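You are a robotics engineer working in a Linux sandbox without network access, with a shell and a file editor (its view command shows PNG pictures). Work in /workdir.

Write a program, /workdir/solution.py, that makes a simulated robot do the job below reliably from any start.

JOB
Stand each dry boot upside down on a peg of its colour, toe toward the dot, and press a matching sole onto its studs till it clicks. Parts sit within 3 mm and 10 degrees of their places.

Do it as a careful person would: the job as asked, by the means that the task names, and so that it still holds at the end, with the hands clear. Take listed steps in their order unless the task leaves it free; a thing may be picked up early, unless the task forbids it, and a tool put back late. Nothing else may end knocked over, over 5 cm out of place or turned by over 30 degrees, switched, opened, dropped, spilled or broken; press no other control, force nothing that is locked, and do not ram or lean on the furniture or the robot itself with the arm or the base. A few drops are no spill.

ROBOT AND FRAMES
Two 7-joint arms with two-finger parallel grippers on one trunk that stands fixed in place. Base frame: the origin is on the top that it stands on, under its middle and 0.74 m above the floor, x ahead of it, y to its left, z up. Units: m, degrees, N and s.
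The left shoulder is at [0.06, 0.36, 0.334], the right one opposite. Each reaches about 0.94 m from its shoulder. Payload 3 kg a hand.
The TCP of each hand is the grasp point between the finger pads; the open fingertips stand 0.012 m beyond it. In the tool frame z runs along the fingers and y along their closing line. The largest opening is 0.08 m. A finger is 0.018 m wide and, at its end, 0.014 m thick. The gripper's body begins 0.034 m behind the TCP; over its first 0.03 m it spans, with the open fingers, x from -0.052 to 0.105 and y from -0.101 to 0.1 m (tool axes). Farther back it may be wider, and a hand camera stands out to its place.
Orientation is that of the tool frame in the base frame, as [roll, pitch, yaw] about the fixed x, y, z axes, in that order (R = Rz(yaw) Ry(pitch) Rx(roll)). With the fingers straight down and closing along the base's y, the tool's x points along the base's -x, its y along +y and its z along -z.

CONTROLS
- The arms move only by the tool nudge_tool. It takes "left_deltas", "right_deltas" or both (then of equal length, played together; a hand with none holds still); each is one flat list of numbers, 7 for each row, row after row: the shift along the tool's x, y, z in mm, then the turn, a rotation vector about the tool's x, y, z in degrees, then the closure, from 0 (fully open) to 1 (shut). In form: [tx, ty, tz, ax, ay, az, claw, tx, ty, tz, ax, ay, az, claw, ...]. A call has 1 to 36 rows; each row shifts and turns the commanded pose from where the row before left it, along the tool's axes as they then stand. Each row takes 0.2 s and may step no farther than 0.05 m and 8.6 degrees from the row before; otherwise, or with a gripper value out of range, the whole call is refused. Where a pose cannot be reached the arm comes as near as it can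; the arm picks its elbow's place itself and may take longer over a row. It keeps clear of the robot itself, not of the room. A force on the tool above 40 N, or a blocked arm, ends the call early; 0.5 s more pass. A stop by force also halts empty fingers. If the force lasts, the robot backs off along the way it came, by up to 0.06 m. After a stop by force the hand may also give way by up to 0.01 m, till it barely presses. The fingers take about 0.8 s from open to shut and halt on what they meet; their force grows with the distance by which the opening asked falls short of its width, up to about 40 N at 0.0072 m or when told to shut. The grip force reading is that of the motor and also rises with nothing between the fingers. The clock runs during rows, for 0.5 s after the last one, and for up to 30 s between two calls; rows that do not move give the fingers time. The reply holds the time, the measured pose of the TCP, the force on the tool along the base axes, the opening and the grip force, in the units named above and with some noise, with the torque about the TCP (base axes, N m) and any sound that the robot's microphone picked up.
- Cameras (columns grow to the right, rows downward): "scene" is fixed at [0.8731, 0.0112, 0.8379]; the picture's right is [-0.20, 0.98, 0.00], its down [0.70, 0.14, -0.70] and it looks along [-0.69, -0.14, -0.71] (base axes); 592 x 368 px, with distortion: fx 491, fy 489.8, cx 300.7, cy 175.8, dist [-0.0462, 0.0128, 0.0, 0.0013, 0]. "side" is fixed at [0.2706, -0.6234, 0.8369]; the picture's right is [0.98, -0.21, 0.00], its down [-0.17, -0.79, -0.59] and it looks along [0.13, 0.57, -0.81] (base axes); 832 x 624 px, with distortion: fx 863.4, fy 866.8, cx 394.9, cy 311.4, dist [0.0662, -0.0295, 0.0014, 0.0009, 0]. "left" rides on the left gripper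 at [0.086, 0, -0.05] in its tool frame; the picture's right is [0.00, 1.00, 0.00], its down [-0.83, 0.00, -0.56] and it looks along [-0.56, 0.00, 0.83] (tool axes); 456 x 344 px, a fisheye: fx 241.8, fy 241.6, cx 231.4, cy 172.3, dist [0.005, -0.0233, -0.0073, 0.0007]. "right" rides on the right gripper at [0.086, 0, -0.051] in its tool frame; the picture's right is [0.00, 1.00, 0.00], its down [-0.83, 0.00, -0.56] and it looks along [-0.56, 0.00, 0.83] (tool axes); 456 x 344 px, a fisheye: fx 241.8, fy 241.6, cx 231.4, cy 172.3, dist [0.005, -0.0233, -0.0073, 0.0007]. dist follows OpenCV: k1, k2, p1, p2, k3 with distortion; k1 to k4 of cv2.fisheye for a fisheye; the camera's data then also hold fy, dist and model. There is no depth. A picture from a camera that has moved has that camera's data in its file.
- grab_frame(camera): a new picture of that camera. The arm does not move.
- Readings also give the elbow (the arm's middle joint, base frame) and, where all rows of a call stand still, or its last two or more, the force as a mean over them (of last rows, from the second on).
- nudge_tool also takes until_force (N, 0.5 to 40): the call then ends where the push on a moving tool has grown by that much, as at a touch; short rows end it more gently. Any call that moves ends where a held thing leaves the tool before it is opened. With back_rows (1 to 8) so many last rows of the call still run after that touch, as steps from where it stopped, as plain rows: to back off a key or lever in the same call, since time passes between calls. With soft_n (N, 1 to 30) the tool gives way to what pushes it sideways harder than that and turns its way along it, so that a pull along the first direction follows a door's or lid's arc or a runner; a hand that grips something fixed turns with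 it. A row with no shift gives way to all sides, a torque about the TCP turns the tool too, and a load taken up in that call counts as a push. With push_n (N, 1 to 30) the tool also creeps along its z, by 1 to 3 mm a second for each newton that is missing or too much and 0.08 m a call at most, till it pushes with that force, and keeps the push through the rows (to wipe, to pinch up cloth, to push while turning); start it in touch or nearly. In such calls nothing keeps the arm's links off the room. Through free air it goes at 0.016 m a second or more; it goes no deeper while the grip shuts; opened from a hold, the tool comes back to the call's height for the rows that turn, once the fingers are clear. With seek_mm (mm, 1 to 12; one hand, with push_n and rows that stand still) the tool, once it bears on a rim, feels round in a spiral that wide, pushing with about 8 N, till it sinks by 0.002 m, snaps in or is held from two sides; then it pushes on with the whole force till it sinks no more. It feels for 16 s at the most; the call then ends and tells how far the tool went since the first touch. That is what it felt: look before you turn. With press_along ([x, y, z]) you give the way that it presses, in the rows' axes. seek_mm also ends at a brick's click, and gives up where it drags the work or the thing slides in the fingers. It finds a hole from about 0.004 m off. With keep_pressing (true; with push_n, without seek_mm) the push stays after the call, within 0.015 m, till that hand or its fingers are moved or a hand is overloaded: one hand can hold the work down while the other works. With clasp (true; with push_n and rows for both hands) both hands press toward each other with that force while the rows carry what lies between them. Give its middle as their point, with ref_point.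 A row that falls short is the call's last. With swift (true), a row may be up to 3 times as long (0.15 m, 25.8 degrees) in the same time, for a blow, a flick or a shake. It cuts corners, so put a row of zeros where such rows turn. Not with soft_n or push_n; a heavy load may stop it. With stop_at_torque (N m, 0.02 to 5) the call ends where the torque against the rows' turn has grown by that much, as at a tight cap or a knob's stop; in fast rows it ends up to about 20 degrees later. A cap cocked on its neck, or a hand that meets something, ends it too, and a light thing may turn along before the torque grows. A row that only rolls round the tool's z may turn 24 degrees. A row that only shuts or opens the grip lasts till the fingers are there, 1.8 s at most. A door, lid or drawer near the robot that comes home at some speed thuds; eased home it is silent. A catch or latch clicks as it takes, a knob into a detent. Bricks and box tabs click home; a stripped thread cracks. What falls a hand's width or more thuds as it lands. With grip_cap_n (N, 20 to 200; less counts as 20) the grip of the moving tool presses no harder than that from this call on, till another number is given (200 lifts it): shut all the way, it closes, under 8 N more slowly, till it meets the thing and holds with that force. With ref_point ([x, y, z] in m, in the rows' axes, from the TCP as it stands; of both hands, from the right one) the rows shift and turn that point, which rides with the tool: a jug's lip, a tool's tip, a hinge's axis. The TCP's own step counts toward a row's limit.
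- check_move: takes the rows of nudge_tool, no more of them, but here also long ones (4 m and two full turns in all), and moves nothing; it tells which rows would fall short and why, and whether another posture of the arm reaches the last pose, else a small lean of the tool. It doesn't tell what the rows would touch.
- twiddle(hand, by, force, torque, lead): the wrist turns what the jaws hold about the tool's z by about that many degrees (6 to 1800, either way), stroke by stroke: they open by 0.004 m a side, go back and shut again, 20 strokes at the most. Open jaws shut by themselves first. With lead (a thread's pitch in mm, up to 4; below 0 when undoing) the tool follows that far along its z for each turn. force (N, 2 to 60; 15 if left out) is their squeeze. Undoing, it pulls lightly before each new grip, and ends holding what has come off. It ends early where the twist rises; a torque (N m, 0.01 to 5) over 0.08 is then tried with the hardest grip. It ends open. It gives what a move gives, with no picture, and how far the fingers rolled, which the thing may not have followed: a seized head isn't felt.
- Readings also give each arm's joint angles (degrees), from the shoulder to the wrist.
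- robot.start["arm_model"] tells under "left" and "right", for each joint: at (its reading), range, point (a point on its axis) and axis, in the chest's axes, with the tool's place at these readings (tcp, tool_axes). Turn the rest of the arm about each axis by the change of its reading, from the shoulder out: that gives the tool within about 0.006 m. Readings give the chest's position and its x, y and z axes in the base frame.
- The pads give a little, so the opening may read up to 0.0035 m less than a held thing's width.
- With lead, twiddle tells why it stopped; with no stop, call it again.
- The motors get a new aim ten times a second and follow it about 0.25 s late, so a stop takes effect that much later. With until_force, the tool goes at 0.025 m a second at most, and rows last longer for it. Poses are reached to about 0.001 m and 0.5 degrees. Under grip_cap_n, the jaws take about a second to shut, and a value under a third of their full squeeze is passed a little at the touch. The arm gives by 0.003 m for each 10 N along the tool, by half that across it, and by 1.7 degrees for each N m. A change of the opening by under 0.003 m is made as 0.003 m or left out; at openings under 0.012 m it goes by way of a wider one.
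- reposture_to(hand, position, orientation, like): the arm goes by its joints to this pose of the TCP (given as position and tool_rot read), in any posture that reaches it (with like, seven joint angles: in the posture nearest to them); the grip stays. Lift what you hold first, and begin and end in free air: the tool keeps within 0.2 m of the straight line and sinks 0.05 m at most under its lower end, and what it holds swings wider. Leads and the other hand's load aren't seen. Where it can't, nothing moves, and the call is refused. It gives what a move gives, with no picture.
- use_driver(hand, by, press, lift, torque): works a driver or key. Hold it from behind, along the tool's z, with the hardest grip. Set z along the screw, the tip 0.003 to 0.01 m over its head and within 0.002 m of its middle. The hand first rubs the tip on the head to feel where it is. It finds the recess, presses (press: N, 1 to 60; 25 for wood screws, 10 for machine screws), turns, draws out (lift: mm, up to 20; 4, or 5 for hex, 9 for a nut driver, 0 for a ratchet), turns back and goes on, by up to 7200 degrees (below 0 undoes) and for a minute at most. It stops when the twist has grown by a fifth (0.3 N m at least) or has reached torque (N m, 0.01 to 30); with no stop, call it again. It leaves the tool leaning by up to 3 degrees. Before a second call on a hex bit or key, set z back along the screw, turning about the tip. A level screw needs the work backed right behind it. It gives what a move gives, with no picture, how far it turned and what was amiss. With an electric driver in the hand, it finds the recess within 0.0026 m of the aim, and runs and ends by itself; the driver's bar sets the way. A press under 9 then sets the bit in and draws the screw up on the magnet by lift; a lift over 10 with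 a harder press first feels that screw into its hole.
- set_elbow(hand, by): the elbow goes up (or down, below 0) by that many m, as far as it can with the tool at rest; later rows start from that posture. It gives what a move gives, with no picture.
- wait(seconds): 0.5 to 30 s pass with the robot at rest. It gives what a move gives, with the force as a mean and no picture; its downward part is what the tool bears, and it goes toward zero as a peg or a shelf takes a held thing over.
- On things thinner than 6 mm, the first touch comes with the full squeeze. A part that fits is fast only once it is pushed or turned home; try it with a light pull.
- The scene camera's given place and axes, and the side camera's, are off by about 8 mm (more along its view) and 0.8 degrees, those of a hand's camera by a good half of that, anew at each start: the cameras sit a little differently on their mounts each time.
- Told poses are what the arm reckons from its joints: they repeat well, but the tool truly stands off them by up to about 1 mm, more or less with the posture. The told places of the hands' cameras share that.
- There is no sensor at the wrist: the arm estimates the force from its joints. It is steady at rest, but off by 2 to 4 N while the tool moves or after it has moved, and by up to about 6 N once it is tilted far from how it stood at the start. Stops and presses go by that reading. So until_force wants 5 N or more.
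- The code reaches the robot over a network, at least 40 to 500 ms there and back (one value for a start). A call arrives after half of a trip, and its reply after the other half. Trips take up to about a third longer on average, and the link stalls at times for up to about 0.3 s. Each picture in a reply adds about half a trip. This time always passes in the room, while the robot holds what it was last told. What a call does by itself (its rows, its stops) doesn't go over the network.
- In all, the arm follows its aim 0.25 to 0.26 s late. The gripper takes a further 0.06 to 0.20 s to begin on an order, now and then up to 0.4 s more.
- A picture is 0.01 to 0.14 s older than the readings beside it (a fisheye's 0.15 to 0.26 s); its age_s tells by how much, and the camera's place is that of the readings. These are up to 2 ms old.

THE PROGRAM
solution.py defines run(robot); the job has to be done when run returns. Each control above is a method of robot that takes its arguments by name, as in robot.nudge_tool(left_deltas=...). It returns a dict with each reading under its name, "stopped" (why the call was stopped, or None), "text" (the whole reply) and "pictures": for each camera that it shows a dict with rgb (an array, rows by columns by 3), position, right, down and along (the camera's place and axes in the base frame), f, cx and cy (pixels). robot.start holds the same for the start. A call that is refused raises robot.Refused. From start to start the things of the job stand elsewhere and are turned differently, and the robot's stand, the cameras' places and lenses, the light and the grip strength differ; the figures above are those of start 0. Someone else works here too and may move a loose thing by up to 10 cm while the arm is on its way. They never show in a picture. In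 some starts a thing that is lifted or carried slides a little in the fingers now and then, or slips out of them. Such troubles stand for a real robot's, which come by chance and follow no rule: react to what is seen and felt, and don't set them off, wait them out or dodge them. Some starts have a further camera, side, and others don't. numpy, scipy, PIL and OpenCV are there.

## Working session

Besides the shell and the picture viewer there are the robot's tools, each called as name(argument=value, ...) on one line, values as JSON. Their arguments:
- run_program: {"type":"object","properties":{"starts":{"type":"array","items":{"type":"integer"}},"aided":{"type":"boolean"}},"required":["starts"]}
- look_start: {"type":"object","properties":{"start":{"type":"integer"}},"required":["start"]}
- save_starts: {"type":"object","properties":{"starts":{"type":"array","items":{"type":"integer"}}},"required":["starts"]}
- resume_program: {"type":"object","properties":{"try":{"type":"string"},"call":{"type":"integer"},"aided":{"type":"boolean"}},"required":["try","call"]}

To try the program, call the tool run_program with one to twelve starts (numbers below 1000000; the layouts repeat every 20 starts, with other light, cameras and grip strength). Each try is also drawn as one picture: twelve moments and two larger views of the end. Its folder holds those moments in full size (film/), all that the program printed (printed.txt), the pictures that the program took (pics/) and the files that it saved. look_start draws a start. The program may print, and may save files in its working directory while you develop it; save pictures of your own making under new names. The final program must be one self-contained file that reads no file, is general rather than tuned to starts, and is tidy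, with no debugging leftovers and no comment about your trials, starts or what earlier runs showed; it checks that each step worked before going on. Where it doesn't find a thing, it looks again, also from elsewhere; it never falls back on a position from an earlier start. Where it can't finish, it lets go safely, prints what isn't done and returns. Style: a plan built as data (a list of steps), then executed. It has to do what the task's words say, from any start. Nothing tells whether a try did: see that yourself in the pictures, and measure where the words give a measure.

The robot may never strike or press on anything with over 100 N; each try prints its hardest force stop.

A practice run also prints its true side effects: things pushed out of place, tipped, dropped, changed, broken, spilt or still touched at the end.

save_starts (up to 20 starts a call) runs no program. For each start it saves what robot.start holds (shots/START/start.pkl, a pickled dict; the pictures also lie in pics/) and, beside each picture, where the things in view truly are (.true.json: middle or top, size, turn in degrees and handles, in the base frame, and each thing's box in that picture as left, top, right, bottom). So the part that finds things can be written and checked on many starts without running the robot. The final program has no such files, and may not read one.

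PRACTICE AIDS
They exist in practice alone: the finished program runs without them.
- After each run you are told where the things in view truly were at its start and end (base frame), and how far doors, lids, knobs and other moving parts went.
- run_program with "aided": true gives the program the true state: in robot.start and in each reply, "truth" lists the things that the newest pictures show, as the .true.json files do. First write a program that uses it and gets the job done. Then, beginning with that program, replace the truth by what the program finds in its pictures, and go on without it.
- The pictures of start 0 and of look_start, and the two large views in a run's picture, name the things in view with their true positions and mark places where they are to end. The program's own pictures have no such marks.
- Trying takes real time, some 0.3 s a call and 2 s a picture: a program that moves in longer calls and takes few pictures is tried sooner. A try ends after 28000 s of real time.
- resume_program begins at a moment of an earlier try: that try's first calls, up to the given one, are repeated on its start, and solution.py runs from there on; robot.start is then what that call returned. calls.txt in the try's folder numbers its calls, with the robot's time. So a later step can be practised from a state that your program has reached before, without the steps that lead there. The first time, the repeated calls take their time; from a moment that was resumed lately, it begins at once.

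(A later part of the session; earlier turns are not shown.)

```bash
cd /workdir; cat dev/p7_find.py dev/p8_parts.py dev/p9_grip.py
```

```text
# ---------------------------------------------------------------- finding the mat, the block and its marks

PLAN_CORNER, PLAN_GRAIN, PLAN_SIZE = np.array([0.0, -0.55]), 0.002, (320, 550)
DOT_RADIUS, RING_RADIUS = 0.005, 0.008
MARKS = [(np.array([x, y, 0]), radius) for x, radius in ((DOT_X, DOT_RADIUS), (PEG_X, RING_RADIUS)) for y in PEG_YS]


def balance(camera, views):
    """Take the mat, the one big bluish thing before the robot, for the camera's grey."""
    tints = []
    for view in views:
        pixels = view.project(np.mgrid[0.16:0.5:0.005, -0.3:0.3:0.005, MAT_TOP:1].reshape(3, -1).T)[None]
        tints.append(sample(view.raw_tint, pixels)[0][sample(view.free, pixels)[0] > 0])
    tints = np.vstack(tints)
    camera.white = np.median(tints[tints[:, 1] > np.percentile(tints[:, 1], 85) - 0.05], 0)


def ground_plan(views, colour, z):
    """Seen from above, how much each place at a height has a colour, as a mean over the views."""
    grid = np.mgrid[:PLAN_SIZE[0], :PLAN_SIZE[1]].transpose(1, 2, 0) * PLAN_GRAIN + PLAN_CORNER
    grid = np.dstack([grid, np.full(PLAN_SIZE, z)])
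    total, count = np.zeros(PLAN_SIZE), 1e-3
    for view in views:
        pixels = view.project(grid)
        weight = sample(view.free, pixels) / np.sum((grid - view.eye) ** 2, -1) ** 2
        total, count = total + weight * sample(view.likeness(colour), pixels), count + weight
    return (total / count).astype(np.float32)


def on_plan(plan, points):
    return sample(plan, (points[..., 1::-1] - PLAN_CORNER[::-1]) / PLAN_GRAIN)


def best_overlay(layers, pose):
    """The level pose near a given one at which weighted points score highest on their plans, and that score."""
    steps = np.mgrid[-3:4, -3:4, -3:4].reshape(3, -1).T
    for size in (0.004, 0.0015, 0.0005):
        poses = np.array([shifted(pose, [size * x, size * y, 0]) @ frame(turn(Z, 300 * size * yaw)) for x, y, yaw in steps])
        score = sum(on_plan(plan, carry_balls(poses, points)) @ points[:, 3] for plan, points in layers)
        pose = poses[score.argmax()]
    return pose, score.max()


def border(half):
    """Points just within a rectangle's sides, weighing 1 in all, and just without, weighing -1."""
    corners = np.array([[1, 1, 0], [1, -1, 0], [-1, -1, 0], [-1, 1, 0], [1, 1, 0]])
    return np.vstack([balls(a * np.r_[half + out, 0], b * np.r_[half + out, 0], -np.sign(out) / 160, 20)
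                      for out in (-0.004, -0.0015, 0.0015, 0.004) for a, b in zip(corners, corners[1:])])


def rectangle(plan, half, z):
    """The middle and the turn at which a rectangle best fills a patch of the plan, with y along its length."""
    size = int(2.4 * half.max() / PLAN_GRAIN) | 1
    offsets = (np.mgrid[:size, :size].transpose(1, 2, 0) - size // 2) * PLAN_GRAIN
    found = []
    for yaw in range(-90, 90, 5):
        beyond = (np.abs(offsets @ turn(Z, yaw)[:2, :2]) - half).max(-1)
        inside, around = beyond < 0, (beyond > 0) & (beyond < 0.02)
        score = cv2.filter2D(plan, -1, (inside / inside.sum() - around / around.sum()).astype(np.float32), borderType=cv2.BORDER_CONSTANT)
        place = np.array(np.unravel_index(score.argmax(), score.shape)) * PLAN_GRAIN + PLAN_CORNER
        found.append((score.max(), frame(turn(Z, yaw), np.r_[place, z])))
    return max(found, key=lambda option: option[0])[1]


def find_mat(views):
    plan = np.maximum(ground_plan(views, "mat", MAT_TOP), ground_plan(views, "blue", MAT_TOP))
    pose, score = best_overlay([(plan, border(MAT_HALF))], rectangle(plan, MAT_HALF, MAT_TOP))
    if score < 0.3:
        raise Trouble("the mat was not found")
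    return pose


def rough_blocks(views):
    """The two frames, half a turn apart, that the block may have."""
    wood, blue, pink = (ground_plan(views, colour, BLOCK_TOP) for colour in ("wood", "blue", "pink"))
    marked = cv2.GaussianBlur(np.maximum(blue, pink), (0, 0), 1.5)
    spots = np.array([np.r_[centre, 0.25] for centre, _ in MARKS])
    pose, score = best_overlay([(wood, border(BLOCK_HALF)), (marked, spots)], rectangle(wood, BLOCK_HALF, BLOCK_TOP))
    if score < 0.3:
        raise Trouble("the peg block was not found")
    return [pose, pose @ frame(turn(Z, 180), (PEG_X + DOT_X) * X)]


def peg_colours(block, views):
    dots = carry(block, [[DOT_X, y, 0] for y in PEG_YS])
    bluer = sum(sample(view.likeness("blue") - view.likeness("pink"), view.project(dots)[None])[0] for view in views)
    return ["blue" if value > 0 else "pink" for value in bluer]


def strongest(view, likeness, centre, reach):
    """The middle of the strongest spot within reach of a level place."""
    offsets = np.mgrid[-24:25, -24:25, 0:1][..., 0].transpose(1, 2, 0) * 0.001
    patch = cv2.GaussianBlur(sample(likeness, view.project(centre + offsets)), (0, 0), 4)
    patch = patch * (np.linalg.norm(offsets, axis=-1) < reach)
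    return centre + offsets.reshape(-1, 3)[patch.argmax()] if patch.max() > 0.15 else centre


def fit_marks(block, views, marks=MARKS, camera=None, yaw_spread=5.0):
    """Fit the block's frame, and the camera's mount if one is given, to the rims of the dots and rings.

    Returns the frame and, for each mark, the share of its rim that lies where it should."""
    start, values = block, np.zeros(11)
    spread = np.r_[0.01, 0.01, 0.001 if camera else 0.0004, math.radians(yaw_spread), 0.0003, [0.006] * 3, [0.01] * 3]
    free = 11 if camera else 5

    def place(values):
        if camera:
            camera.mount = camera.told_mount @ twist(values[5:])
        return shifted(start, values[:3]) @ twist([0, 0, 0, 0, 0, values[3]])

    def misses(values, rims):
        block = place(values)
        return np.concatenate([np.linalg.norm(view.on_level(pixels, block[2, 3]) - carry(block, centres), axis=1) - radii - values[4]
                               for view, pixels, centres, radii, _ in rims])

    likenesses = [view.likeness("mark") for view in views]
    for reach, scale in ((0.004, 0.006), (0.004, 0.0015), (0.002, 0.0004), (0.0012, 0.0003)):
        rims = []
        for view, likeness in zip(views, likenesses):
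            centres = [carry(block, centre) for centre, _ in marks]
            if camera and scale > 0.005:
                coloured = np.maximum(view.likeness("blue"), view.likeness("pink"))
                centres = [strongest(view, coloured, centre, 0.017) for centre in centres]
            found = [view.disc_edges(likeness, centre, mark[1], reach) for centre, mark in zip(centres, marks)]
            index = np.repeat(np.arange(len(marks)), [len(pixels) for pixels in found])
            rims.append((view, np.vstack(found), np.array([mark[0] for mark in marks])[index],
                         np.array([mark[1] for mark in marks])[index], index))
        if sum(len(rim[1]) for rim in rims) < 12:
            return start, np.zeros(len(marks))

        def residuals(some):
            miss = misses(np.r_[some, values[free:]], rims) / scale
            return np.r_[miss / np.sqrt(1 + miss ** 2), some / spread[:free]]

        values[:free] = least_squares(residuals, values[:free], x_scale=spread[:free], max_nfev=20).x
        block = place(values)
    fitting = np.abs(misses(values, rims)) < 0.0006
    return block, np.bincount(np.concatenate([rim[4] for rim in rims]), fitting, len(marks)) / (28 * len(views))


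# ---------------------------------------------------------------- finding the loose parts

LIKELY, SURE = 0.3, 0.5


def nearest_views(views, room, point, count=3):
    """The views, nearest first, in which nothing hides a place."""
    around = point + 0.008 * np.vstack([np.eye(3), -np.eye(3)])
    views = [view for view in views if view.sees(around).all() and room.is_open(point, view.eye)]
    return sorted(views, key=lambda view: np.linalg.norm(view.eye - point))[:count]


def sightings(kind, views, room):
    """Places with a spot of about the part's colour and size, the plainest first."""
    plan = ground_plan(views, kind.colour, 0.016 if kind.is_boot else 0.009)
    spots = cv2.GaussianBlur(plan, (0, 0), 3.5) - cv2.GaussianBlur(plan, (0, 0), 11)
    peaks = np.argwhere((spots == cv2.dilate(spots, np.ones((17, 17)))) & (spots > 0.1))
    places = [np.r_[peak * PLAN_GRAIN + PLAN_CORNER, 0] for peak in sorted(peaks, key=lambda peak: -spots[tuple(peak)])]
    places = [place + (room.support(place) + 0.008) * Z for place in places]
    return [place for place in places if room.fixed_distance(place) > 0 and np.hypot(place[0] - 0.06, abs(place[1]) - 0.36) > 0.08]


def spread_at_rest(pose, across, height, tilt, yaw):
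    """A prior's spread in the part's axes, from that in the room's."""
    upward = pose[2, :3] ** 2
    return np.r_[across + (height - across) * upward, tilt + (yaw - tilt) * upward]


def standing_out(kind, pose, views):
    """How much more the part's outline holds of its colour than a band round it does."""
    values = []
    for view in views:
        mask, likeness = kind.silhouette(pose, view), view.likeness(kind.colour)
        away = cv2.distanceTransform(1 - mask, cv2.DIST_L2, 3)
        band = (away > 1.5) & (away < 2 + 0.005 / view.pixel_size(pose[:3, 3])) & (view.free > 0)
        if band.any() and (mask * view.free).any():
            values.append(likeness[mask * view.free > 0].mean() - likeness[band].mean())
    return np.mean(values) if values else 0.0


def identify(kind, place, views, room):
    """The pose of a part that rests near a place, from trying every way it can lie, and how well it fits."""
    likenesses = [view.likeness(kind.colour).astype(np.float32) for view in views]
    shifts = np.mgrid[-3:4, -3:4, 0:1].reshape(3, -1).T * 0.003
    yaws, found = np.arange(0, 360, 15), []
    for rest in kind.rests:
        height = room.support(place) - kind.lowest(frame(rest, -rest @ kind.middle))
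        rots = turn(Z, yaws) @ rest
        points = ((kind.filling - kind.middle) @ rots.transpose(0, 2, 1))[:, None] + (shifts + [*place[:2], height])[:, None]
        score = sum(sample(likeness, view.project(points.reshape(-1, len(kind.filling), 3))).mean(1)
                    for view, likeness in zip(views, likenesses)).reshape(len(yaws), -1)
        best = score.max(1).argmax()
        far = np.abs((yaws - yaws[best] + 180) % 360 - 180) > 80
        for index in (best, (score.max(1) * far).argmax()):
            start = frame(rots[index], shifts[score[index].argmax()] + [*place[:2], height] - rots[index] @ kind.middle)
            found.append(fit(kind, start, spread_at_rest(start, 6, 3, 8, 15), views, 0.005))
    pose, quality = max(found, key=lambda option: option[1])
    pose, quality = max([(pose, quality)] + [fit(kind, start, spread_at_rest(start, 3, 3, 8, 8), views) for start in likes(kind, pose)],
                        key=lambda option: option[1])
    return pose, quality * ramp(standing_out(kind, pose, views), 0.1, 0.4)


def likes(kind, pose):
    """A pose, and those in which a sole has nearly the same outline."""
    if kind.is_boot:
        return [pose]
    middle = frame(pos=0.0036 * Z)
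    return [pose] + [pose @ middle @ frame(turn(axis, 180)) @ inverse(middle) for axis in (X, Y, Z)]


def laid_flat(kind, pose, room):
    """The pose set down on the top beneath it, if it is all but there."""
    middle = carry(pose, kind.middle)
    level = room.support(middle)
    if not kind.is_boot and pose[2, 2] > math.cos(math.radians(9)) and abs(pose[2, 3] - level) < 0.003:
        return frame(turn(Z, heading(pose[:3, 0])), np.r_[pose[:2, 3], level])
    sunk = level - kind.lowest(pose)
    return shifted(pose, sunk * Z) if 0 < sunk < 0.003 else pose


def lying(kind, views, room):
    """The parts of a kind that lie about and are not yet known."""
    for place in sightings(kind, views, room)[:5]:
        seen = nearest_views(views, room, place)
        if seen and all(np.linalg.norm(part.middle - place) > 0.016 for part in room.loose(kind)):
            pose, quality = identify(kind, place, seen, room)
            yield Part(kind, laid_flat(kind, pose, room), quality)


def caught(kind, views, room):
    """The parts of a kind that hang at a peg without having been put there."""
    for peg in range(4):
        place = room.place_for(kind, peg)
        seen = nearest_views(views, room, place[:3, 3] + 0.012 * Z, 2)
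        if seen and sum(part.peg == peg for part in room.parts) == (0 if kind.is_boot else 1):
            starts = [place @ frame(turn(Z, yaw)) for yaw in range(0, 360, 20)] if kind.is_boot else [shifted(place, STUD * Z)]
            start = max(starts, key=lambda start: standing_out(kind, start, seen))
            if standing_out(kind, start, seen) > 0.2:
                pose, quality = fit(kind, start, (4, 4, 4, 10, 10, 15), seen, 0.006)
                yield Part(kind, pose, quality * ramp(standing_out(kind, pose, seen), 0.1, 0.4))


def take_stock(room, views, near=None):
    """Bring the list of loose parts up to date; those near the given place are measured anew."""
    for part in room.loose():
        seen = nearest_views(views, room, part.middle, 2)
        again = near is not None and np.linalg.norm(part.middle - near) < 0.02
        if again or seen and standing_out(part.kind, part.pose, seen) < 0.15:
            room.parts.remove(part)
    for kind in KINDS:
        for part in itertools.chain(caught(kind, views, room), lying(kind, views, room)):
            known = [old.middle for old in room.parts if old.kind is kind]
            if part.quality > LIKELY and all(np.linalg.norm(part.middle - middle) > 0.012 for middle in known):
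                room.parts.append(part)


# ---------------------------------------------------------------- grips, and which hand uses which

Grip = collections.namedtuple("Grip", "pose width cost")
Pick = collections.namedtuple("Pick", "merit hand grip joints")
Drag = collections.namedtuple("Drag", "merit hand tool shift joints")


def final_grip(kind):
    """The grip by the sides in which a part goes onto its place, the camera behind the heel."""
    if kind.is_boot:
        return Grip(frame(turn(Z, 180), [kind.joints.mean(), 0, -0.001]), kind.width, 0)
    return Grip(frame(DOWN, [-0.001, 0, 0.0135]), kind.width, 0)


@functools.lru_cache(None)
def all_grips(kind):
    """Grips from every side, as the tool's pose in the part's frame."""
    if kind.is_boot:
        shaft, foot = 1.42 * kind.width * Z, kind.joints.mean() * X + 0.005 * Z
        closings = [(X, shaft, kind.width + 0.0015, 0), (Y, shaft, kind.width, 5), (Y, foot, kind.width, 5),
                    (X, foot, 1.96 * kind.width, 25), (Z, (kind.height - STUD) / 2 * Z, kind.height + STUD, 50)]
        depths = (0.0045, 0.008)
    else:
        closings = [(Y, 0.0036 * Z, kind.width, 0), (X, 0.0036 * Z, kind.length, 20)]
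        depths = (0.003, 0.007, 0.0099, 0.0115)
    grips = []
    for (axis, middle, width, cost), sign, angle in itertools.product(closings, (1, -1), range(0, 360, 15)):
        along = turn(axis, angle) @ np.roll(axis, 1)
        rot = np.c_[np.cross(sign * axis, along), sign * axis, along]
        for depth, aside in itertools.product(depths, (0, 0.005, -0.005)):
            pose = frame(rot, middle - rot @ [aside, 0, depth])
            outline = carry_balls(pose, np.vstack([hand_outline(width + 2 * PLAY), finger_balls(width + 0.003)]))
            if (kind.distance(outline[:, :3]) - outline[:, 3]).min() > 0.0003:
                grips.append(Grip(pose, width, cost + 1500 * abs(aside) + 2e5 * (depth - 0.004) ** 2))
    return grips


@functools.lru_cache(None)
def giving_grips(kind):
    """The grips that leave room for the other hand to take the part by its final grip."""
    final = final_grip(kind)
    taker = np.vstack([carry_balls(backed(final.pose, back), hand_outline(final.width + 3 * PLAY)) for back in (0, 0.02)])
    grips = []
    for grip in all_grips(kind):
        giver = carry_balls(grip.pose, hand_outline(grip.width + 2 * PLAY))
        room = (ball_distance(giver[:, :3], taker) - giver[:, 3]).min()
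        body = (ball_distance(giver[:len(HAND_BALLS), :3], taker) - HAND_BALLS[:, 3]).min()
        if room > 0.002 and body > 0.006:
            grips.append(grip._replace(cost=grip.cost + 1500 * max(0.018 - body, 0)))
    return grips


def above(tool, back=0.05):
    """From a grip's pose, the pose at which the camera and not the fingers stands over the part."""
    return tool @ frame(pos=[-0.068, 0, -back])


def plan_picks(hands, part, grips, count=1, beside=None):
    """The best ways to take a part up by one of the grips, as many for each hand as asked."""
    tools = np.array([part.pose @ grip.pose for grip in grips])
    costs = np.array([grip.cost for grip in grips]) + 0.4 * np.degrees(np.arccos(np.clip(-tools[:, 2, 2], -1, 1)))
    picks = []
    for hand in hands:
        found, tried = [], set()
        for width in {grip.width for grip in grips}:
            planner = hand.planner_alone(hand_outline(width + 2 * PLAY), [part, beside])
            chosen = np.flatnonzero([grip.width == width for grip in grips] & (tools[:, 2, 2] < -0.6))
            if len(chosen):
                room = np.min([planner.hand_clearance(backed(tools[chosen], back)) for back in (0, 0.01, 0.02, 0.04)], 0)
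                found += [(costs[index], index, planner) for index in chosen[room > 0.0006]]
        own = []
        for cost, index, planner in sorted(found, key=lambda option: option[:2]):
            way = tuple(np.round(tools[index, :3, :3].ravel(), 2))
            if way in tried or sum(pick.merit > BEST_MERIT - cost for pick in own) >= count:
                continue
            tried.add(way)
            reached = planner.follow([backed(tools[index], 0.04), tools[index], shifted(tools[index], 0.06 * Z)])
            if reached:
                own.append(Pick(reached[0] - cost, hand, grips[index], reached[1][0]))
        picks += sorted(own, key=lambda pick: -pick.merit)[:count]
    return sorted(picks, key=lambda pick: -pick.merit)


def plan_peg(hand, kind, pegs):
    """The merit and number of the peg that a hand serves best with a part in its final grip, or None."""
    room, grip, found = hand.cell.room, final_grip(kind), []
    for peg in pegs:
        tool = room.place_for(kind, peg) @ grip.pose
        planner = hand.planner_alone(hand_outline(grip.width), [part for part in room.parts if part.peg == peg])
        reached = planner.follow([backed(tool, 0.06), tool])
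        if reached and planner.follow([above(tool, 0.06)]):
            found.append((reached[0], peg))
    return max(found, default=None)


def plan_meeting(giver, kind, hold, width):
    """Where a part that one hand holds can be handed over: its pose there and both arms' joint angles, or None."""
    taker, grip, mat = giver.other, final_grip(kind), giver.cell.room.mat
    to_giver, to_taker = -hold[2, :3], -grip.pose[:3, 2]
    across = unit(to_giver - to_taker) * giver.side
    upward = unit(to_giver + to_taker + 0.01 * np.cross(across, X + Y + Z))
    upward = unit(upward - (upward @ across) * across)
    level = np.array([np.cross(across, upward), across, upward])
    rolls = (0, 20, -20) if to_giver @ to_taker > -0.8 else range(0, 360, 45)
    best = None
    for (forward, height), roll, yaw in itertools.product(((0.05, 0.15), (0.09, 0.19), (0.15, 0.2)), rolls, (0, 25, -25)):
        pose = frame(turn(Z, yaw) @ turn(Y, roll) @ level, [mat[0, 3] + forward, mat[1, 3] / 2, height])
        giving, taking = pose @ inverse(hold), pose @ grip.pose
        planner = giver.planner_alone(hand_outline(width, (kind, hold)))
        gives = planner.hand_clearance(giving) > 0.015 and planner.follow([giving, backed(giving, 0.06)])
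        if not gives:
            continue
        planner = taker.planner(hand_outline(grip.width + 3 * PLAY), giver.outline(gives[1][0], hand_outline(width)))
        takes = planner.follow([backed(taking, 0.05), taking])
        if takes and (best is None or min(gives[0], takes[0]) - 100 * forward > best[0]):
            best = min(gives[0], takes[0]) - 100 * forward, pose, gives[1][0], takes[1][0]
            if best[0] > GOOD_MERIT:
                break
    return best and best[1:]


def plan_fetch(cell, part, pegs, least=FAIR_MERIT):
    """How to get a part into its final grip from where it lies: the pick, whether it is then handed over, and the peg."""
    kind, found = part.kind, []
    at_peg = {hand: plan_peg(hand, kind, pegs) for hand in cell.hands}
    if kind.is_boot or part.pose[2, 2] > 0.999:
        for pick in plan_picks([hand for hand in cell.hands if at_peg[hand]], part, [final_grip(kind)]):
            found.append((min(pick.merit, at_peg[pick.hand][0]), pick, False, at_peg[pick.hand][1]))
    if all(option[0] < least for option in found) and (kind.is_boot or part.pose[2, 2] < 0.5):
        for pick in plan_picks([hand for hand in cell.hands if at_peg[hand.other]], part, giving_grips(kind)):
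            found.append((min(pick.merit, at_peg[pick.hand.other][0]), pick, True, at_peg[pick.hand.other][1]))
    for merit, pick, handed, peg in sorted(found, key=lambda option: -option[0]):
        if merit >= least and (not handed or plan_meeting(pick.hand, kind, inverse(pick.grip.pose), pick.grip.width)):
            return pick, handed, peg
    return None


def plan_put_down(hand, kind, hold, width, pegs=()):
    """A free place on the mat for a held part, if possible one from which it can be fetched: its pose and the joints."""
    cell, room = hand.cell, hand.cell.room
    spots = [carry(room.mat, [x, y, 0]) for x in (0.055, 0.0, -0.055) for y in np.arange(-0.21, 0.22, 0.035)]
    spots = [spot for spot in spots if room.clearance(np.r_[spot + 0.04 * Z, 0.0][None]) > 0.038 - 0.007
             and ball_distance(spot, room.outline(room.loose())) > 0.045]
    spots.sort(key=lambda spot: np.linalg.norm(spot[:2] - [0.4, 0.04 * hand.side]))
    rest = max(kind.rests, key=lambda rest: -(rest @ hold[2, :3])[2])
    planner, found = hand.planner_alone(hand_outline(width + 2 * PLAY)), []
    for spot, yaw in itertools.product(spots[:8], range(0, 360, 45)):
        pose = frame(turn(Z, yaw) @ rest, spot - turn(Z, yaw) @ rest @ kind.middle)
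        pose = shifted(pose, (MAT_TOP - kind.lowest(pose)) * Z)
        tool = pose @ inverse(hold)
        tool = shifted(tool, np.clip(0.001 - planner.hand_clearance(tool), 0, 0.004) * Z)
        reached = planner.follow([shifted(tool, 0.06 * Z), tool, backed(tool, 0.04)], hand.joints)
        if reached:
            found.append((reached[0], pose, tool, reached[1][0]))
    found.sort(key=lambda option: -option[0])
    handy = (option for option in found[:12] if pegs and plan_fetch(cell, Part(kind, option[1]), pegs))
    best = next(handy, found[0] if found else None)
    return best and best[2:]


@functools.lru_cache(None)
def fingertip_poses():
    """Poses of a shut hand, upright or leaning, whose lowest fingertip edge lies at the origin."""
    leans = [np.eye(3)] + [turn(turn(Z, way) @ X, lean) for lean in (8, 16, 24, 32) for way in range(0, 360, 45)]
    poses = []
    for lean, yaw in itertools.product(leans, range(0, 360, 10)):
        rot = lean @ turn(Z, yaw) @ DOWN
        tips = finger_balls(0)[:, :3] @ rot.T
        poses.append(frame(rot, 0.002 * Z - tips[tips[:, 2] < tips[:, 2].min() + 0.0005].mean(0)))
    return np.array(poses)


def plan_drag(cell, part):
    """How a fingertip can draw a sole that lies flat to a place where it is easier to grip, or None."""
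    room, kind, level = cell.room, part.kind, cell.room.support(part.middle)
    if kind.is_boot or abs(part.pose[2, 2]) < 0.98:
        return None
    tools = np.vstack([shifted(fingertip_poses(), carry(part.pose, share * kind.length * X) * [1, 1, 0] + (level + 0.007) * Z)
                       for share in (-0.35, 0, 0.35)])
    whole, body = (cell.hands[0].planner_alone(own, [part]).hand_clearance for own in (hand_outline(0), HAND_BALLS))
    tools, found = tools[np.minimum(whole(tools), whole(backed(tools, 0.04))) > 0.001], []
    for length, way in itertools.product((0.04, 0.07, 0.1), range(0, 360, 30) if len(tools) else ()):
        shift = length * turn(Z, way) @ X
        steps = np.linspace(0, 1, 9)[:, None] * shift
        swept = carry_balls(np.array([shifted(part.pose, step + 0.003 * Z) for step in steps[1:]]), kind.balls)
        end = part.middle + 1.3 * shift
        if (room.clearance(swept, [part], [hand.arm.column for hand in cell.hands]).min() < 0.002
                or abs(room.support(end) - level) > 0.002 or end[0] < min(0.09, part.middle[0]) - 0.001):
            continue
        free = np.min([body(shifted(tools, step)) for step in [*steps, shift + 0.03 * Z]], 0)
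        drags = []
        for hand, index in itertools.product(cell.hands, np.argsort(0.005 * tools[:, 2, 2] - free)[:5]):
            tool = tools[index]
            path = [backed(tool, 0.04)] + [shifted(tool, step) for step in (0 * shift, shift / 2, shift, shift + 0.04 * Z)]
            reached = hand.planner_alone(hand_outline(0), [part]).follow(path)
            if reached:
                drags.append(Drag(reached[0] + 3000 * min(free[index], 0.012), hand, tool, shift, reached[1][0]))
        if drags:
            picks = plan_picks(cell.hands, Part(kind, shifted(part.pose, shift)), all_grips(kind), beside=part)
            ease = min(picks[0].merit, GOOD_MERIT) if picks else 100 * np.mean(body(shifted(fingertip_poses(), end)) > 0)
            drag = max(drags, key=lambda drag: drag.merit)
            found.append((ease + 0.3 * drag.merit - 50 * length, drag))
    return max(found, key=lambda option: option[0])[1] if found else None
```

```bash
cd /workdir; cat dev/p10_job.py dev/spy.py dev/devrun.py
```

```text
# ---------------------------------------------------------------- looking

AZIMUTHS = (0, 40, -40, 80, -80, 120, -120, 180)
ALL_ROUND = ((180, 62, 0.2), (120, 86, 0.17), (70, 64, 0.18), (0, 88, 0.16), (0, 62, 0.19), (-60, 75, 0.17))
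FROM_THE_FRONT = ((180, 58, 0.22), (140, 62, 0.22), (90, 80, 0.22))


def overview(cell):
    """Pictures of the whole table from both hands, each time from other places."""
    swing, views = (0, 40, -40)[cell.overviews % 3], []
    cell.overviews += 1
    for hand in cell.hands:
        if not hand.part and hand.opening < 0.07:
            hand.open(WIDEST)
        for x, y, azimuth, elevation in ((0.42, 0.25, 130, 70), (0.20, 0.25, 180, 50), (0.25, 0.04, 180, 60), (0.25, 0.0, 70, 65)):
            views += hand.view([viewpoint(np.array([x, y * hand.side, 0]), 0.34, (azimuth + swing + more) * -hand.side, elevation)
                                for more in (0, 25, -25, 50, -50)])
    return views


def block_views(hand, ways):
    middle = hand.cell.room.block[:3, 3]
    return [view for azimuth, elevation, distance in ways for view in hand.view(
        [viewpoint(middle, distance + back, (azimuth + more) * -hand.side, elevation)
         for back in (0, 0.05) for more in (0, 20, -20, 40, -40)])]


def set_up(cell):
    """Find the mat and the block, fit each camera's mount on the block's marks, and find the parts."""
    room = cell.room
    room.block = None
    views = overview(cell)
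    for hand in cell.hands:
        balance(hand.camera, [view for view in views if view.camera is hand.camera])
    room.mat, guesses = find_mat(views), rough_blocks(views)
    room.block, blocks = guesses[0], []
    for hand in cell.hands[::-1]:
        close, fits = block_views(hand, ALL_ROUND), []
        for guess in guesses:
            hand.camera.mount = hand.camera.told_mount
            block, shares = fit_marks(guess, close, camera=hand.camera)
            fits.append((shares.mean(), block, hand.camera.mount))
        share, block, hand.camera.mount = max(fits, key=lambda option: option[0])
        TRACE("cal", hand.name, len(close), round(share, 2), block[:3, 3] * 1000)
        if share < 0.6 or len(close) < 4:
            raise Trouble(f"the {hand.name} camera did not see the block's marks well")
        guesses, room.colours = [block], peg_colours(block, close)
        blocks.append(block)
        views += close
    room.block = frame(blocks[1][:3, :3], np.r_[(blocks[0][:2, 3] + blocks[1][:2, 3]) / 2, BLOCK_TOP])
    room.mat = find_mat(views)
    take_stock(room, views)


def measure(room, part, views):
    """Measure a part at its peg; tells how far (m, degrees) it is off its place."""
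    place = room.place_for(part.kind, part.peg)
    pose, quality = fit(part.kind, place, (2, 2, 2, 4, 4, 6), views)
    TRACE("in place", part.kind.name, round(quality, 2), untwist(inverse(place) @ pose) * [1000, 1000, 1000, 57.3, 57.3, 57.3])
    if quality < 0.35:
        return math.inf, math.inf
    part.pose = pose
    return gap(place, pose)


def is_in_place(room, part, views):
    return np.all(np.less(measure(room, part, views), (0.004, 8)))


def find_block_again(cell):
    """Search the table for the block, and count the boots that no longer stand well on it as loose."""
    room = cell.room
    views = overview(cell)
    guesses = sorted(rough_blocks(views), key=lambda guess: gap(guess, room.block)[1])
    room.move_block(guesses[0])
    close = block_views(min(cell.hands, key=lambda hand: bool(hand.part)), FROM_THE_FRONT)
    block, shares = max((fit_marks(guess, close) for guess in guesses), key=lambda option: option[1].sum())
    TRACE("block again", shares, block[:3, 3] * 1000)
    if shares.sum() < 1.5:
        raise Moved("the block's marks were not seen")
    room.move_block(block)
    room.mat = find_mat(views + close)
    for part in room.tops():
        if part.kind.is_boot and not is_in_place(room, part, close):
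            room.parts.remove(part)
    take_stock(room, views + close)


def inspect(cell, place):
    """Two close pictures of a place from different sides, by the hand that gets at it best."""
    def sight(pose):
        return unit(carry(pose, CAMERA_IN_TOOL) - place)

    poses = [viewpoint(place, distance, azimuth, elevation)
             for distance in (0.15, 0.2, 0.25) for elevation in (60, 78, 45, 100) for azimuth in range(0, 360, 30)]
    poses, views = [pose for pose in poses if cell.room.is_open(place, carry(pose, CAMERA_IN_TOOL))], []
    for _ in range(4):
        options = [(hand.best_view(poses, dislike=0.7), hand) for hand in cell.hands]
        options = [option for option in options if option[0]]
        if not options:
            break
        (_, taken, _), hand = max(options, key=lambda option: option[0][0])
        if hand.opening < 0.02:
            hand.open(0.04)
        views += hand.view([taken])
        if len(nearest_views(views, cell.room, place)) > 1:
            break
        poses = [pose for pose in poses if sight(pose) @ sight(taken) < math.cos(math.radians(22))]
    return views


def locate(cell, kind):
    """A loose part of a kind, just seen from close by; those that were tried in vain come last."""
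    room = cell.room

    def promise(part):
        tries = sum(np.linalg.norm(part.middle - place) < 0.02 for place in cell.tried)
        return part.quality - np.linalg.norm(part.middle - room.mat[:3, 3]) - 0.3 * tries

    for search in range(4):
        if search:
            take_stock(room, overview(cell))
        for _ in range(4):
            if not room.loose(kind):
                break
            guess = max(room.loose(kind), key=promise)
            take_stock(room, inspect(cell, guess.middle), guess.middle)
            for part in room.loose(kind):
                if np.linalg.norm(part.middle - guess.middle) < 0.03:
                    if part.quality > SURE:
                        cell.tried.append(part.middle)
                        return part
                    TRACE("unsure", kind.name, round(part.quality, 2), part.middle)
                    room.parts.remove(part)
            TRACE("not at", kind.name, guess.middle)
    raise Trouble(f"no loose {kind.name} was found")


# ---------------------------------------------------------------- taking up, handing over, putting down


def pick_up(pick, part):
    """Take a last look at a part, grip it and lift it."""
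    hand, grip, kind = pick.hand, pick.grip, part.kind
    hand.other.park()
    hand.open(grip.width + 2 * PLAY)
    tool = part.pose @ grip.pose
    top = hand.planner().follow([above(tool)], pick.joints)
    views = hand.view([above(tool)], pick.joints) if top and np.abs(top[1][0] - pick.joints).max() < 60 else []
    hand.go(backed(tool, 0.04), pick.joints)
    views.append(hand.look())
    flat = not kind.is_boot and part.pose[2, 2] > 0.9999
    spread = spread_at_rest(part.pose, 2, 0.7, 0.1 if flat else 2, 4)
    pose, quality = fit(kind, part.pose, spread, views)
    stays = gap(pose, fit(kind, pose, spread, views[-1:])[0])[0] < 0.002 and standing_out(kind, pose, views[-1:]) > 0.15
    TRACE("pick", len(views), round(quality, 2), round(standing_out(kind, pose, views[-1:]), 2), untwist(inverse(part.pose) @ pose) * [1000, 1000, 1000, 57.3, 57.3, 57.3])
    if quality < 0.4 or not stays or gap(pose, part.pose)[0] > 0.005:
        raise Trouble(f"the {kind.name} does not lie as it did")
    part.pose, tool = pose, pose @ grip.pose
    turned, better = (pose, 0) if kind.is_boot else fit(kind, likes(kind, pose)[3], spread, views)
    TRACE("turned", round(better, 2))
    if better > quality + 0.03:
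        part.pose, grip = turned, grip._replace(pose=inverse(turned) @ tool)
    sunk = np.clip(0.0008 - hand.planner(skip=[part]).hand_clearance(tool), 0, 0.0015)
    hand.settle(backed(tool, 0.012), 0.001)
    hand.settle(shifted(tool, sunk * Z), 0.0005, 0.006)
    hand.take(part, grip)
    hand.move(shifted(hand.pose, 0.06 * Z), 0.012)
    check_hold(hand, hand.look())


def check_hold(hand, view):
    """See how the part lies in the fingers, and take note if it has slid; a part that has slid far is a trouble."""
    kind, before = hand.part.kind, view.tool @ hand.hold
    closing = hand.hold[1, :3] ** 2
    spread = np.r_[2 - 1.7 * closing, 1.5 + 4.5 * closing]
    pose, quality = fit(kind, before, spread, [view])
    TRACE("hold", hand.name, kind.name, round(quality, 2), untwist(inverse(before) @ pose) * [1000, 1000, 1000, 57.3, 57.3, 57.3])
    if quality > SURE and np.all(np.less(gap(before, pose), (0.0017, 3.5) if kind.is_boot else (0.0007, 1.2))):
        return
    starts = [view.tool @ frame(turn(Y, tilt)) @ hand.hold for tilt in (0, 12, -12, 25, -25)]
    pose, quality = max((fit(kind, start, 2.5 * spread, [view], 0.007) for start in starts), key=lambda option: option[1])
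    pose, quality = fit(kind, pose, spread, [view])
    TRACE("SLID", round(quality, 2), untwist(inverse(before) @ pose) * [1000, 1000, 1000, 57.3, 57.3, 57.3])
    if quality > LIKELY:
        hand.hold = inverse(view.tool) @ pose
    if quality < 0.4 or np.any(np.greater(gap(hand.hold, inverse(hand.grip.pose)), (0.006, 12))):
        raise Trouble(f"the {kind.name} has slid in the {hand.name} hand")


def hand_over(giver):
    """Pass the held part to the other hand, which takes it by its final grip."""
    taker, part = giver.other, giver.part
    kind, grip = part.kind, final_grip(part.kind)
    meeting = plan_meeting(giver, kind, giver.hold, giver.grip_width)
    if not meeting:
        raise Trouble("no place was found to hand the part over")
    pose, giver_joints, taker_joints = meeting
    giver.go(pose @ inverse(giver.hold), giver_joints)
    taker.open(grip.width + 3 * PLAY)
    check_hold(giver, giver.look())
    part.pose = giver.pose @ giver.hold
    views, planner = [], taker.planner()
    for tool in (above(part.pose @ grip.pose, 0.07), backed(part.pose @ grip.pose, 0.05)):
        reached = planner.follow([tool], taker_joints, pull=3)
        if reached:
            taker.go(tool, reached[1][0])
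            views.append(taker.look())
    before = part.pose
    part.pose, quality = fit(kind, part.pose, (3, 3, 3, 5, 5, 5), views)
    TRACE("meet", len(views), round(quality, 2), untwist(inverse(before) @ part.pose) * [1000, 1000, 1000, 57.3, 57.3, 57.3], before[:3, 3])
    if quality < 0.38 or not reached:
        raise Trouble(f"the {kind.name} was not seen well in the {giver.name} hand")
    taker.settle(backed(part.pose @ grip.pose, 0.02), 0.001)
    taker.settle(part.pose @ grip.pose, 0.0006, 0.006)
    taker.take(part, grip)
    giver.release()
    giver.move(backed(giver.pose, 0.06), 0.012)
    check_hold(taker, taker.look())


def put_down(hand, pegs=()):
    """Lay the held part on a free place of the mat."""
    hand.other.park()
    found = plan_put_down(hand, hand.part.kind, hand.hold, hand.grip_width, pegs)
    if not found:
        raise Trouble(f"no place was found for the {hand.part.kind.name}")
    tool, joints = found
    hand.go(shifted(tool, 0.06 * Z), joints)
    hand.move(shifted(tool, 0.008 * Z), 0.005, until_force=8) or hand.move(tool, 0.002, until_force=6)
    hand.cell.room.parts.append(hand.release())
    hand.move(backed(hand.pose, 0.04), 0.012)


def draw_out(drag, part):
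    """Press a fingertip on a sole and draw it along the table."""
    hand, rows = drag.hand, math.ceil(np.linalg.norm(drag.shift) / 0.004)
    pressing = dict(push_n=7, press_along=(-drag.tool[2, :3]).tolist())
    hand.other.park()
    hand.shut(200)
    hand.go(backed(drag.tool, 0.04), drag.joints)
    hand.settle(shifted(drag.tool, 0.008 * Z), 0.001, 0.006)
    hand.order(STILL, **pressing) or hand.order([np.r_[1000 * drag.shift @ drag.tool[:3, :3] / rows, 0, 0, 0]] * rows, **pressing)
    part.pose = shifted(part.pose, (hand.pose - drag.tool)[:3, 3] * [1, 1, 0])
    hand.move(shifted(hand.pose, 0.04 * Z), 0.008)


def bring_out(cell, part, pegs):
    """Lay a part that lies awkwardly onto the mat, or first draw it out of a place too tight for a grip."""
    picks = plan_picks(cell.hands, part, all_grips(part.kind), 3)
    pick = next((pick for pick in picks if plan_put_down(pick.hand, part.kind, inverse(pick.grip.pose), pick.grip.width)), None)
    drag = None if pick and pick.merit > FAIR_MERIT - 5 else plan_drag(cell, part)
    TRACE("bring out", pick and (pick.hand.name, round(pick.merit), round(pick.grip.cost), pick.grip.width), drag and (drag.hand.name, round(drag.merit), drag.shift))
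    if drag:
        draw_out(drag, part)
    elif pick:
        pick_up(pick, part)
        put_down(pick.hand, pegs)
    else:
        raise Trouble(f"neither hand gets at the {part.kind.name}")


def fetch(cell, kind, pegs):
    """Get a loose part into a hand that can bring it to one of the pegs; returns that hand and peg."""
    if any(hand.part for hand in cell.hands):
        raise Trouble("a hand is not free")
    for least in [FAIR_MERIT] * 3 + [0] * 3:
        part = locate(cell, kind)
        plan = plan_fetch(cell, part, pegs, least)
        TRACE("plan", kind.name, round(part.quality, 2), part.middle, part.pose[2, :3], plan and (plan[0].hand.name, round(plan[0].merit), round(plan[0].grip.cost), plan[1:]))
        if not plan:
            bring_out(cell, part, pegs)
            continue
        pick, handed, peg = plan
        hand = pick.hand.other if handed else pick.hand
        pick_up(pick, part)
        if handed:
            hand_over(pick.hand)
        if kind.is_boot or not handed and np.allclose(hand.grip.pose, final_grip(kind).pose):
            return hand, peg
        put_down(hand, pegs)
    raise Trouble(f"the {kind.name} could not be brought into a good grip")


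# ---------------------------------------------------------------- the job's steps

STILL = [np.zeros(6)] * 8


def views_at_peg(hand, place, height):
    """Pictures from right over a peg and from the pose at which the held part hovers over its place."""
    hover = shifted(place, height * Z) @ inverse(hand.hold)
    reached = hand.planner_alone().follow([hover, shifted(hover, -0.01 * Z)], hand.joints, pull=0.05)
    if not reached:
        raise NoWay(f"the {hand.name} hand does not get to the peg")
    hand.other.park()
    views = hand.view([above(hover, 0), above(hover, 0.03)], reached[1][0])
    hand.go(hover, reached[1][0])
    views.append(hand.look())
    check_hold(hand, views[-1])
    return views


def lower_onto_peg(hand, peg):
    """Lower the held boot over a peg; tells whether it went down to its seat."""
    room, kind = hand.cell.room, hand.part.kind
    views = views_at_peg(hand, room.place_for(kind, peg), 0.06)
    taken = {part.peg for part in room.parts} | {peg}
    marks = [MARKS[peg], MARKS[peg + 4]] + [mark for index, mark in enumerate(MARKS) if index % 4 not in taken]
    block, shares = fit_marks(room.block, views, marks, yaw_spread=2.0)
    TRACE("marks", shares[:2].round(2), (block[:3, 3] - room.block[:3, 3]) * 1000)
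    if shares[:2].sum() < 0.6:
        raise Moved("the block is not where it was")
    room.move_block(block)
    place = room.place_for(kind, peg)
    seat, entry = place @ inverse(hand.hold), PEG_TOP + kind.height - place[2, 3]
    hand.settle(shifted(seat, (entry + 0.005) * Z), 0.0004)
    hand.move(shifted(seat, -0.004 * Z), 0.002, until_force=6)
    TRACE("boot down", ((hand.pose[:3, 3] - seat[:3, 3]) * 1000), hand.reading("contact_force"))
    if hand.pose[2, 3] > seat[2, 3] + entry / 2:
        hand.order(STILL, push_n=8, seek_mm=4)
    if hand.pose[2, 3] < seat[2, 3] + 0.005:
        hand.move(shifted(hand.pose, 0.001 * Z))
        return True
    hand.move(shifted(hand.pose, 0.04 * Z), 0.006)
    return False


def leave_peg(hand, peg):
    """Let go of a part that sits at its peg, draw the hand back, and tell whether the part is in its place."""
    room, part = hand.cell.room, hand.release(0.0035)
    part.peg = peg
    room.parts.append(part)
    hand.move(shifted(hand.pose, 0.045 * Z), 0.008)
    return part, is_in_place(room, part, [hand.look()] + hand.view([above(hand.pose, 0.01)], hand.joints))


def stand_boot(cell, colour, count):
    """See to it that so many boots of a colour stand on their pegs."""
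    room, kind = cell.room, BOOT_FOR[colour]
    while len(room.mounted(kind)) < count:
        hand, peg = fetch(cell, kind, [peg for peg in range(4) if room.colours[peg] == colour and peg not in room.mounted(kind)])
        if not any(lower_onto_peg(hand, peg) for _ in range(3)):
            raise Trouble(f"the {kind.name} does not go onto its peg")
        part, stands = leave_peg(hand, peg)
        if not stands:
            raise Moved(f"the {kind.name} does not stand on its peg")


def find_studs(boot, view):
    """The middles of a standing boot's two studs, from a picture taken over them; None if they are not seen."""
    likeness, studs = 1 - view.likeness(boot.kind.colour), []
    for x in boot.kind.joints:
        centre = carry(boot.pose, [x, 0, -STUD / 2])
        for reach in (0.002, 0.001):
            rim = view.on_level(view.disc_edges(likeness, centre, 0.002, reach), centre[2])
            if len(rim) < 14:
                return None
            circle = least_squares(lambda c: np.linalg.norm(1000 * (rim - centre)[:, :2] - c[:2], axis=1) - c[2],
                                   [0, 0, 2], loss="cauchy", f_scale=0.2).x
            centre = centre + np.r_[circle[:2], 0] / 1000
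        studs.append(centre)
    TRACE("studs", *(carry(inverse(boot.pose), studs)[:, :2] * 1000))
    span = np.linalg.norm(studs[1] - studs[0]) - np.ptp(boot.kind.joints)
    return studs if abs(span) < 0.001 else None


def set_on_studs(hand, boot):
    """Set the held sole on a boot's studs and press; tells whether it clicked."""
    cell, room, kind = hand.cell, hand.cell.room, hand.part.kind
    place = room.place_for(kind, boot.peg)
    views = views_at_peg(hand, place, 0.035)
    if not is_in_place(room, boot, views):
        raise Moved(f"the {boot.kind.name} is not where it was")
    studs = find_studs(boot, views[0]) or carry(boot.pose, np.outer(boot.kind.joints, X) - STUD / 2 * Z)
    rot = turn(Z, heading(studs[1] - studs[0]))
    middle = np.r_[np.mean(studs, 0)[:2], place[2, 3]]
    seat = frame(rot, middle - rot @ (kind.joints.mean() * X)) @ inverse(hand.hold)

    def on_top():
        return hand.pose[2, 3] > seat[2, 3] + 0.8 * STUD

    hand.settle(shifted(seat, (STUD + 0.008) * Z), 0.001)
    hand.settle(shifted(seat, (STUD + 0.002) * Z), 0.00025)
    cell.clicked = False
    hand.order(STILL, push_n=7)
    TRACE("touch", ((hand.pose[:3, 3] - seat[:3, 3]) * 1000), hand.reading("contact_force"))
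    if on_top():
        hand.order(STILL, push_n=12, seek_mm=3)
        TRACE("SEEK", ((hand.pose[:3, 3] - seat[:3, 3]) * 1000), hand.reading("contact_force"))
    for force in (13, 19, 25, 30, 30):
        if cell.clicked or on_top():
            break
        hand.order(STILL, push_n=force)
    TRACE("push", force, cell.clicked, ((hand.pose[:3, 3] - seat[:3, 3]) * 1000), hand.reading("contact_force"))
    if not cell.clicked:
        hand.move(shifted(seat, 0.035 * Z), 0.005)
    return cell.clicked


def press_sole(cell, colour, count):
    """See to it that so many boots of a colour have their soles."""
    room, kind = cell.room, SOLE_FOR[colour]
    stand_boot(cell, colour, count)
    while len(room.mounted(kind)) < count:
        boots = room.mounted(BOOT_FOR[colour])
        hand, peg = fetch(cell, kind, [peg for peg in boots if peg not in room.mounted(kind)])
        if not any(set_on_studs(hand, boots[peg]) for _ in range(3)):
            raise Trouble(f"the {kind.name} does not click onto its boot")
        hand.move(shifted(room.place_for(kind, peg), 0.0005 * Z) @ inverse(hand.hold), 0.002)
        leave_peg(hand, peg)


def check_work(cell):
    """Look the finished boots over."""
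    room = cell.room
    views = block_views(cell.hands[0], FROM_THE_FRONT)
    off = [part.kind.name for part in room.tops() if not is_in_place(room, part, views)]
    if off:
        raise Trouble("not in place: " + ", ".join(off))


def clear_hands(cell):
    """Lay down what the hands hold, and bring both arms out of the way."""
    recover(cell)
    for hand in cell.hands:
        hand.park()


def recover(cell, moved=False):
    """Draw the hands back from what they are near, find the block if it was moved, and lay down what they hold."""
    for hand in cell.hands:
        here, behind = hand.planner().hand_clearance(np.array([hand.pose, backed(hand.pose, 0.04)]))
        if here < min(0.015, behind):
            hand.move(backed(hand.pose, 0.04), 0.008)
    if moved:
        find_block_again(cell)
    for hand in cell.hands:
        if hand.part:
            put_down(hand)


Step = collections.namedtuple("Step", "name action arguments")

SET_UP = Step("find the block and the parts", set_up, ())
PLAN = [Step(f"stand {colour} boot {count} on its peg", stand_boot, (colour, count))
        for colour in ("pink", "blue") for count in (1, 2)]
PLAN += [Step(f"press a sole onto {colour} boot {count}", press_sole, (colour, count))
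         for colour in ("pink", "blue") for count in (1, 2)]
PLAN += [Step("check the work", check_work, ()), Step("clear the hands", clear_hands, ())]
SETBACKS = Trouble, ValueError, cv2.error


def carry_out(cell, step):
    """Try a step a few times, making ready again after each trouble; tells whether it got done."""
    for hand in cell.hands:
        hand.shunned.clear()
    for _ in range(5):
        try:
            step.action(cell, *step.arguments)
            return True
        except SETBACKS as trouble:
            print(f"{step.name}: {trouble}")
            moved = isinstance(trouble, Moved)
        try:
            recover(cell, moved)
        except SETBACKS as trouble:
            print(f"while making ready again: {trouble}")
    return False


def run(robot):
    cell = Cell(robot)
    undone = [SET_UP] + PLAN
    if carry_out(cell, SET_UP):
        for _ in range(2):
            undone = [step for step in PLAN if not carry_out(cell, step)]
            if not undone:
                break
    print("not done: " + "; ".join(step.name for step in undone) if undone else "all done")


import pickle, time, builtins, traceback
np.set_printoptions(precision=4, suppress=True, linewidth=200)
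OUT = open('trace.txt', 'w') if __name__ != '__main__' else None
def print(*a):
    builtins.print(*a, file=OUT, flush=True)
class Spy:
    def __init__(s, robot):
        s.r = robot; s.start = robot.start; s.Refused = robot.Refused; s.log = []; s.last = robot.start; s.tag = ''; s.times = {}; s.n = 0; s.calls = []
    def __getattr__(s, name):
        def call(**kw):
            t0 = time.time()
            try: r = getattr(s.r, name)(**kw)
            except s.r.Refused as e:
                s.calls.append((name, kw, None))
                if 'hand' in kw: print('   @refused', kw['hand'], np.round(s.last[kw['hand'] + '_joint angles']).astype(int), np.round(kw['like']).astype(int), np.round(kw['position'], 3))
                else: print('   @refused', e)
                raise
            s.n += 1
            s.times.setdefault(name, []).append(time.time() - t0)
            s.calls.append((name, kw, {k: v for k, v in r.items() if k not in ('pictures', 'text')}))
            if name == 'grab_frame':
                cam = kw['camera']; d = dict(r['pictures'][cam]); d.update(cam=cam, tag=s.tag, truth=r.get('truth'), t=s.last['t'])
                for h in HANDS:
                    d[h + '_pose'] = frame(Rotation.from_euler('xyz', s.last[h + '_tool_rot'], degrees=True).as_matrix(), s.last[h + '_position'])
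                    d[h + '_opening'] = s.last[h + '_opening']; d[h + '_q'] = np.array(s.last[h + '_joint angles'])
                d['state'] = dict(block=CELL.room.block, mat=CELL.room.mat, colours=CELL.room.colours, parts=[(p.kind.colour, p.pose, p.peg, p.quality) for p in CELL.room.parts],
                                  cams=[(h.camera.mount, h.camera.white) for h in CELL.hands], held=[h.part and (h.part.kind.colour, h.hold) for h in CELL.hands])
                s.log.append(d)
            elif name != 'check_move':
                s.last = r
                if r['stopped'] and kw.get('until_force') != 6 or r.get('heard') not in (None, 'snap'): print('   @', r['t'], 'call', s.n, name, r['stopped'], r.get('heard'))
            return r
        return call
    def save(s):
        st = {k: v for k, v in s.start.items() if k != 'text'}
        pickle.dump(dict(start=st, log=s.log, calls=s.calls), open('log.pkl', 'wb'))
        print('times', {k: (len(v), round(sum(v) / len(v), 2)) for k, v in s.times.items()}, 'cpu', round(time.process_time()))
SPY = CELL = None
def TRACE(*a):
    print(' ', round(SPY.last['t']), len(SPY.log), *[np.round(x, 3 if np.abs(x).max() < 1.01 and len(x) == 3 else 2 if np.abs(x).max() < 1.01 else 1) if isinstance(x, np.ndarray) else x for x in a])
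_run = run
_init = Cell.__init__
def _cell(self, robot):
    global CELL
    _init(self, robot); CELL = self
Cell.__init__ = _cell
def run(robot):
    global SPY
    SPY = Spy(robot)
    try: _run(SPY)
    finally: SPY.save()
```

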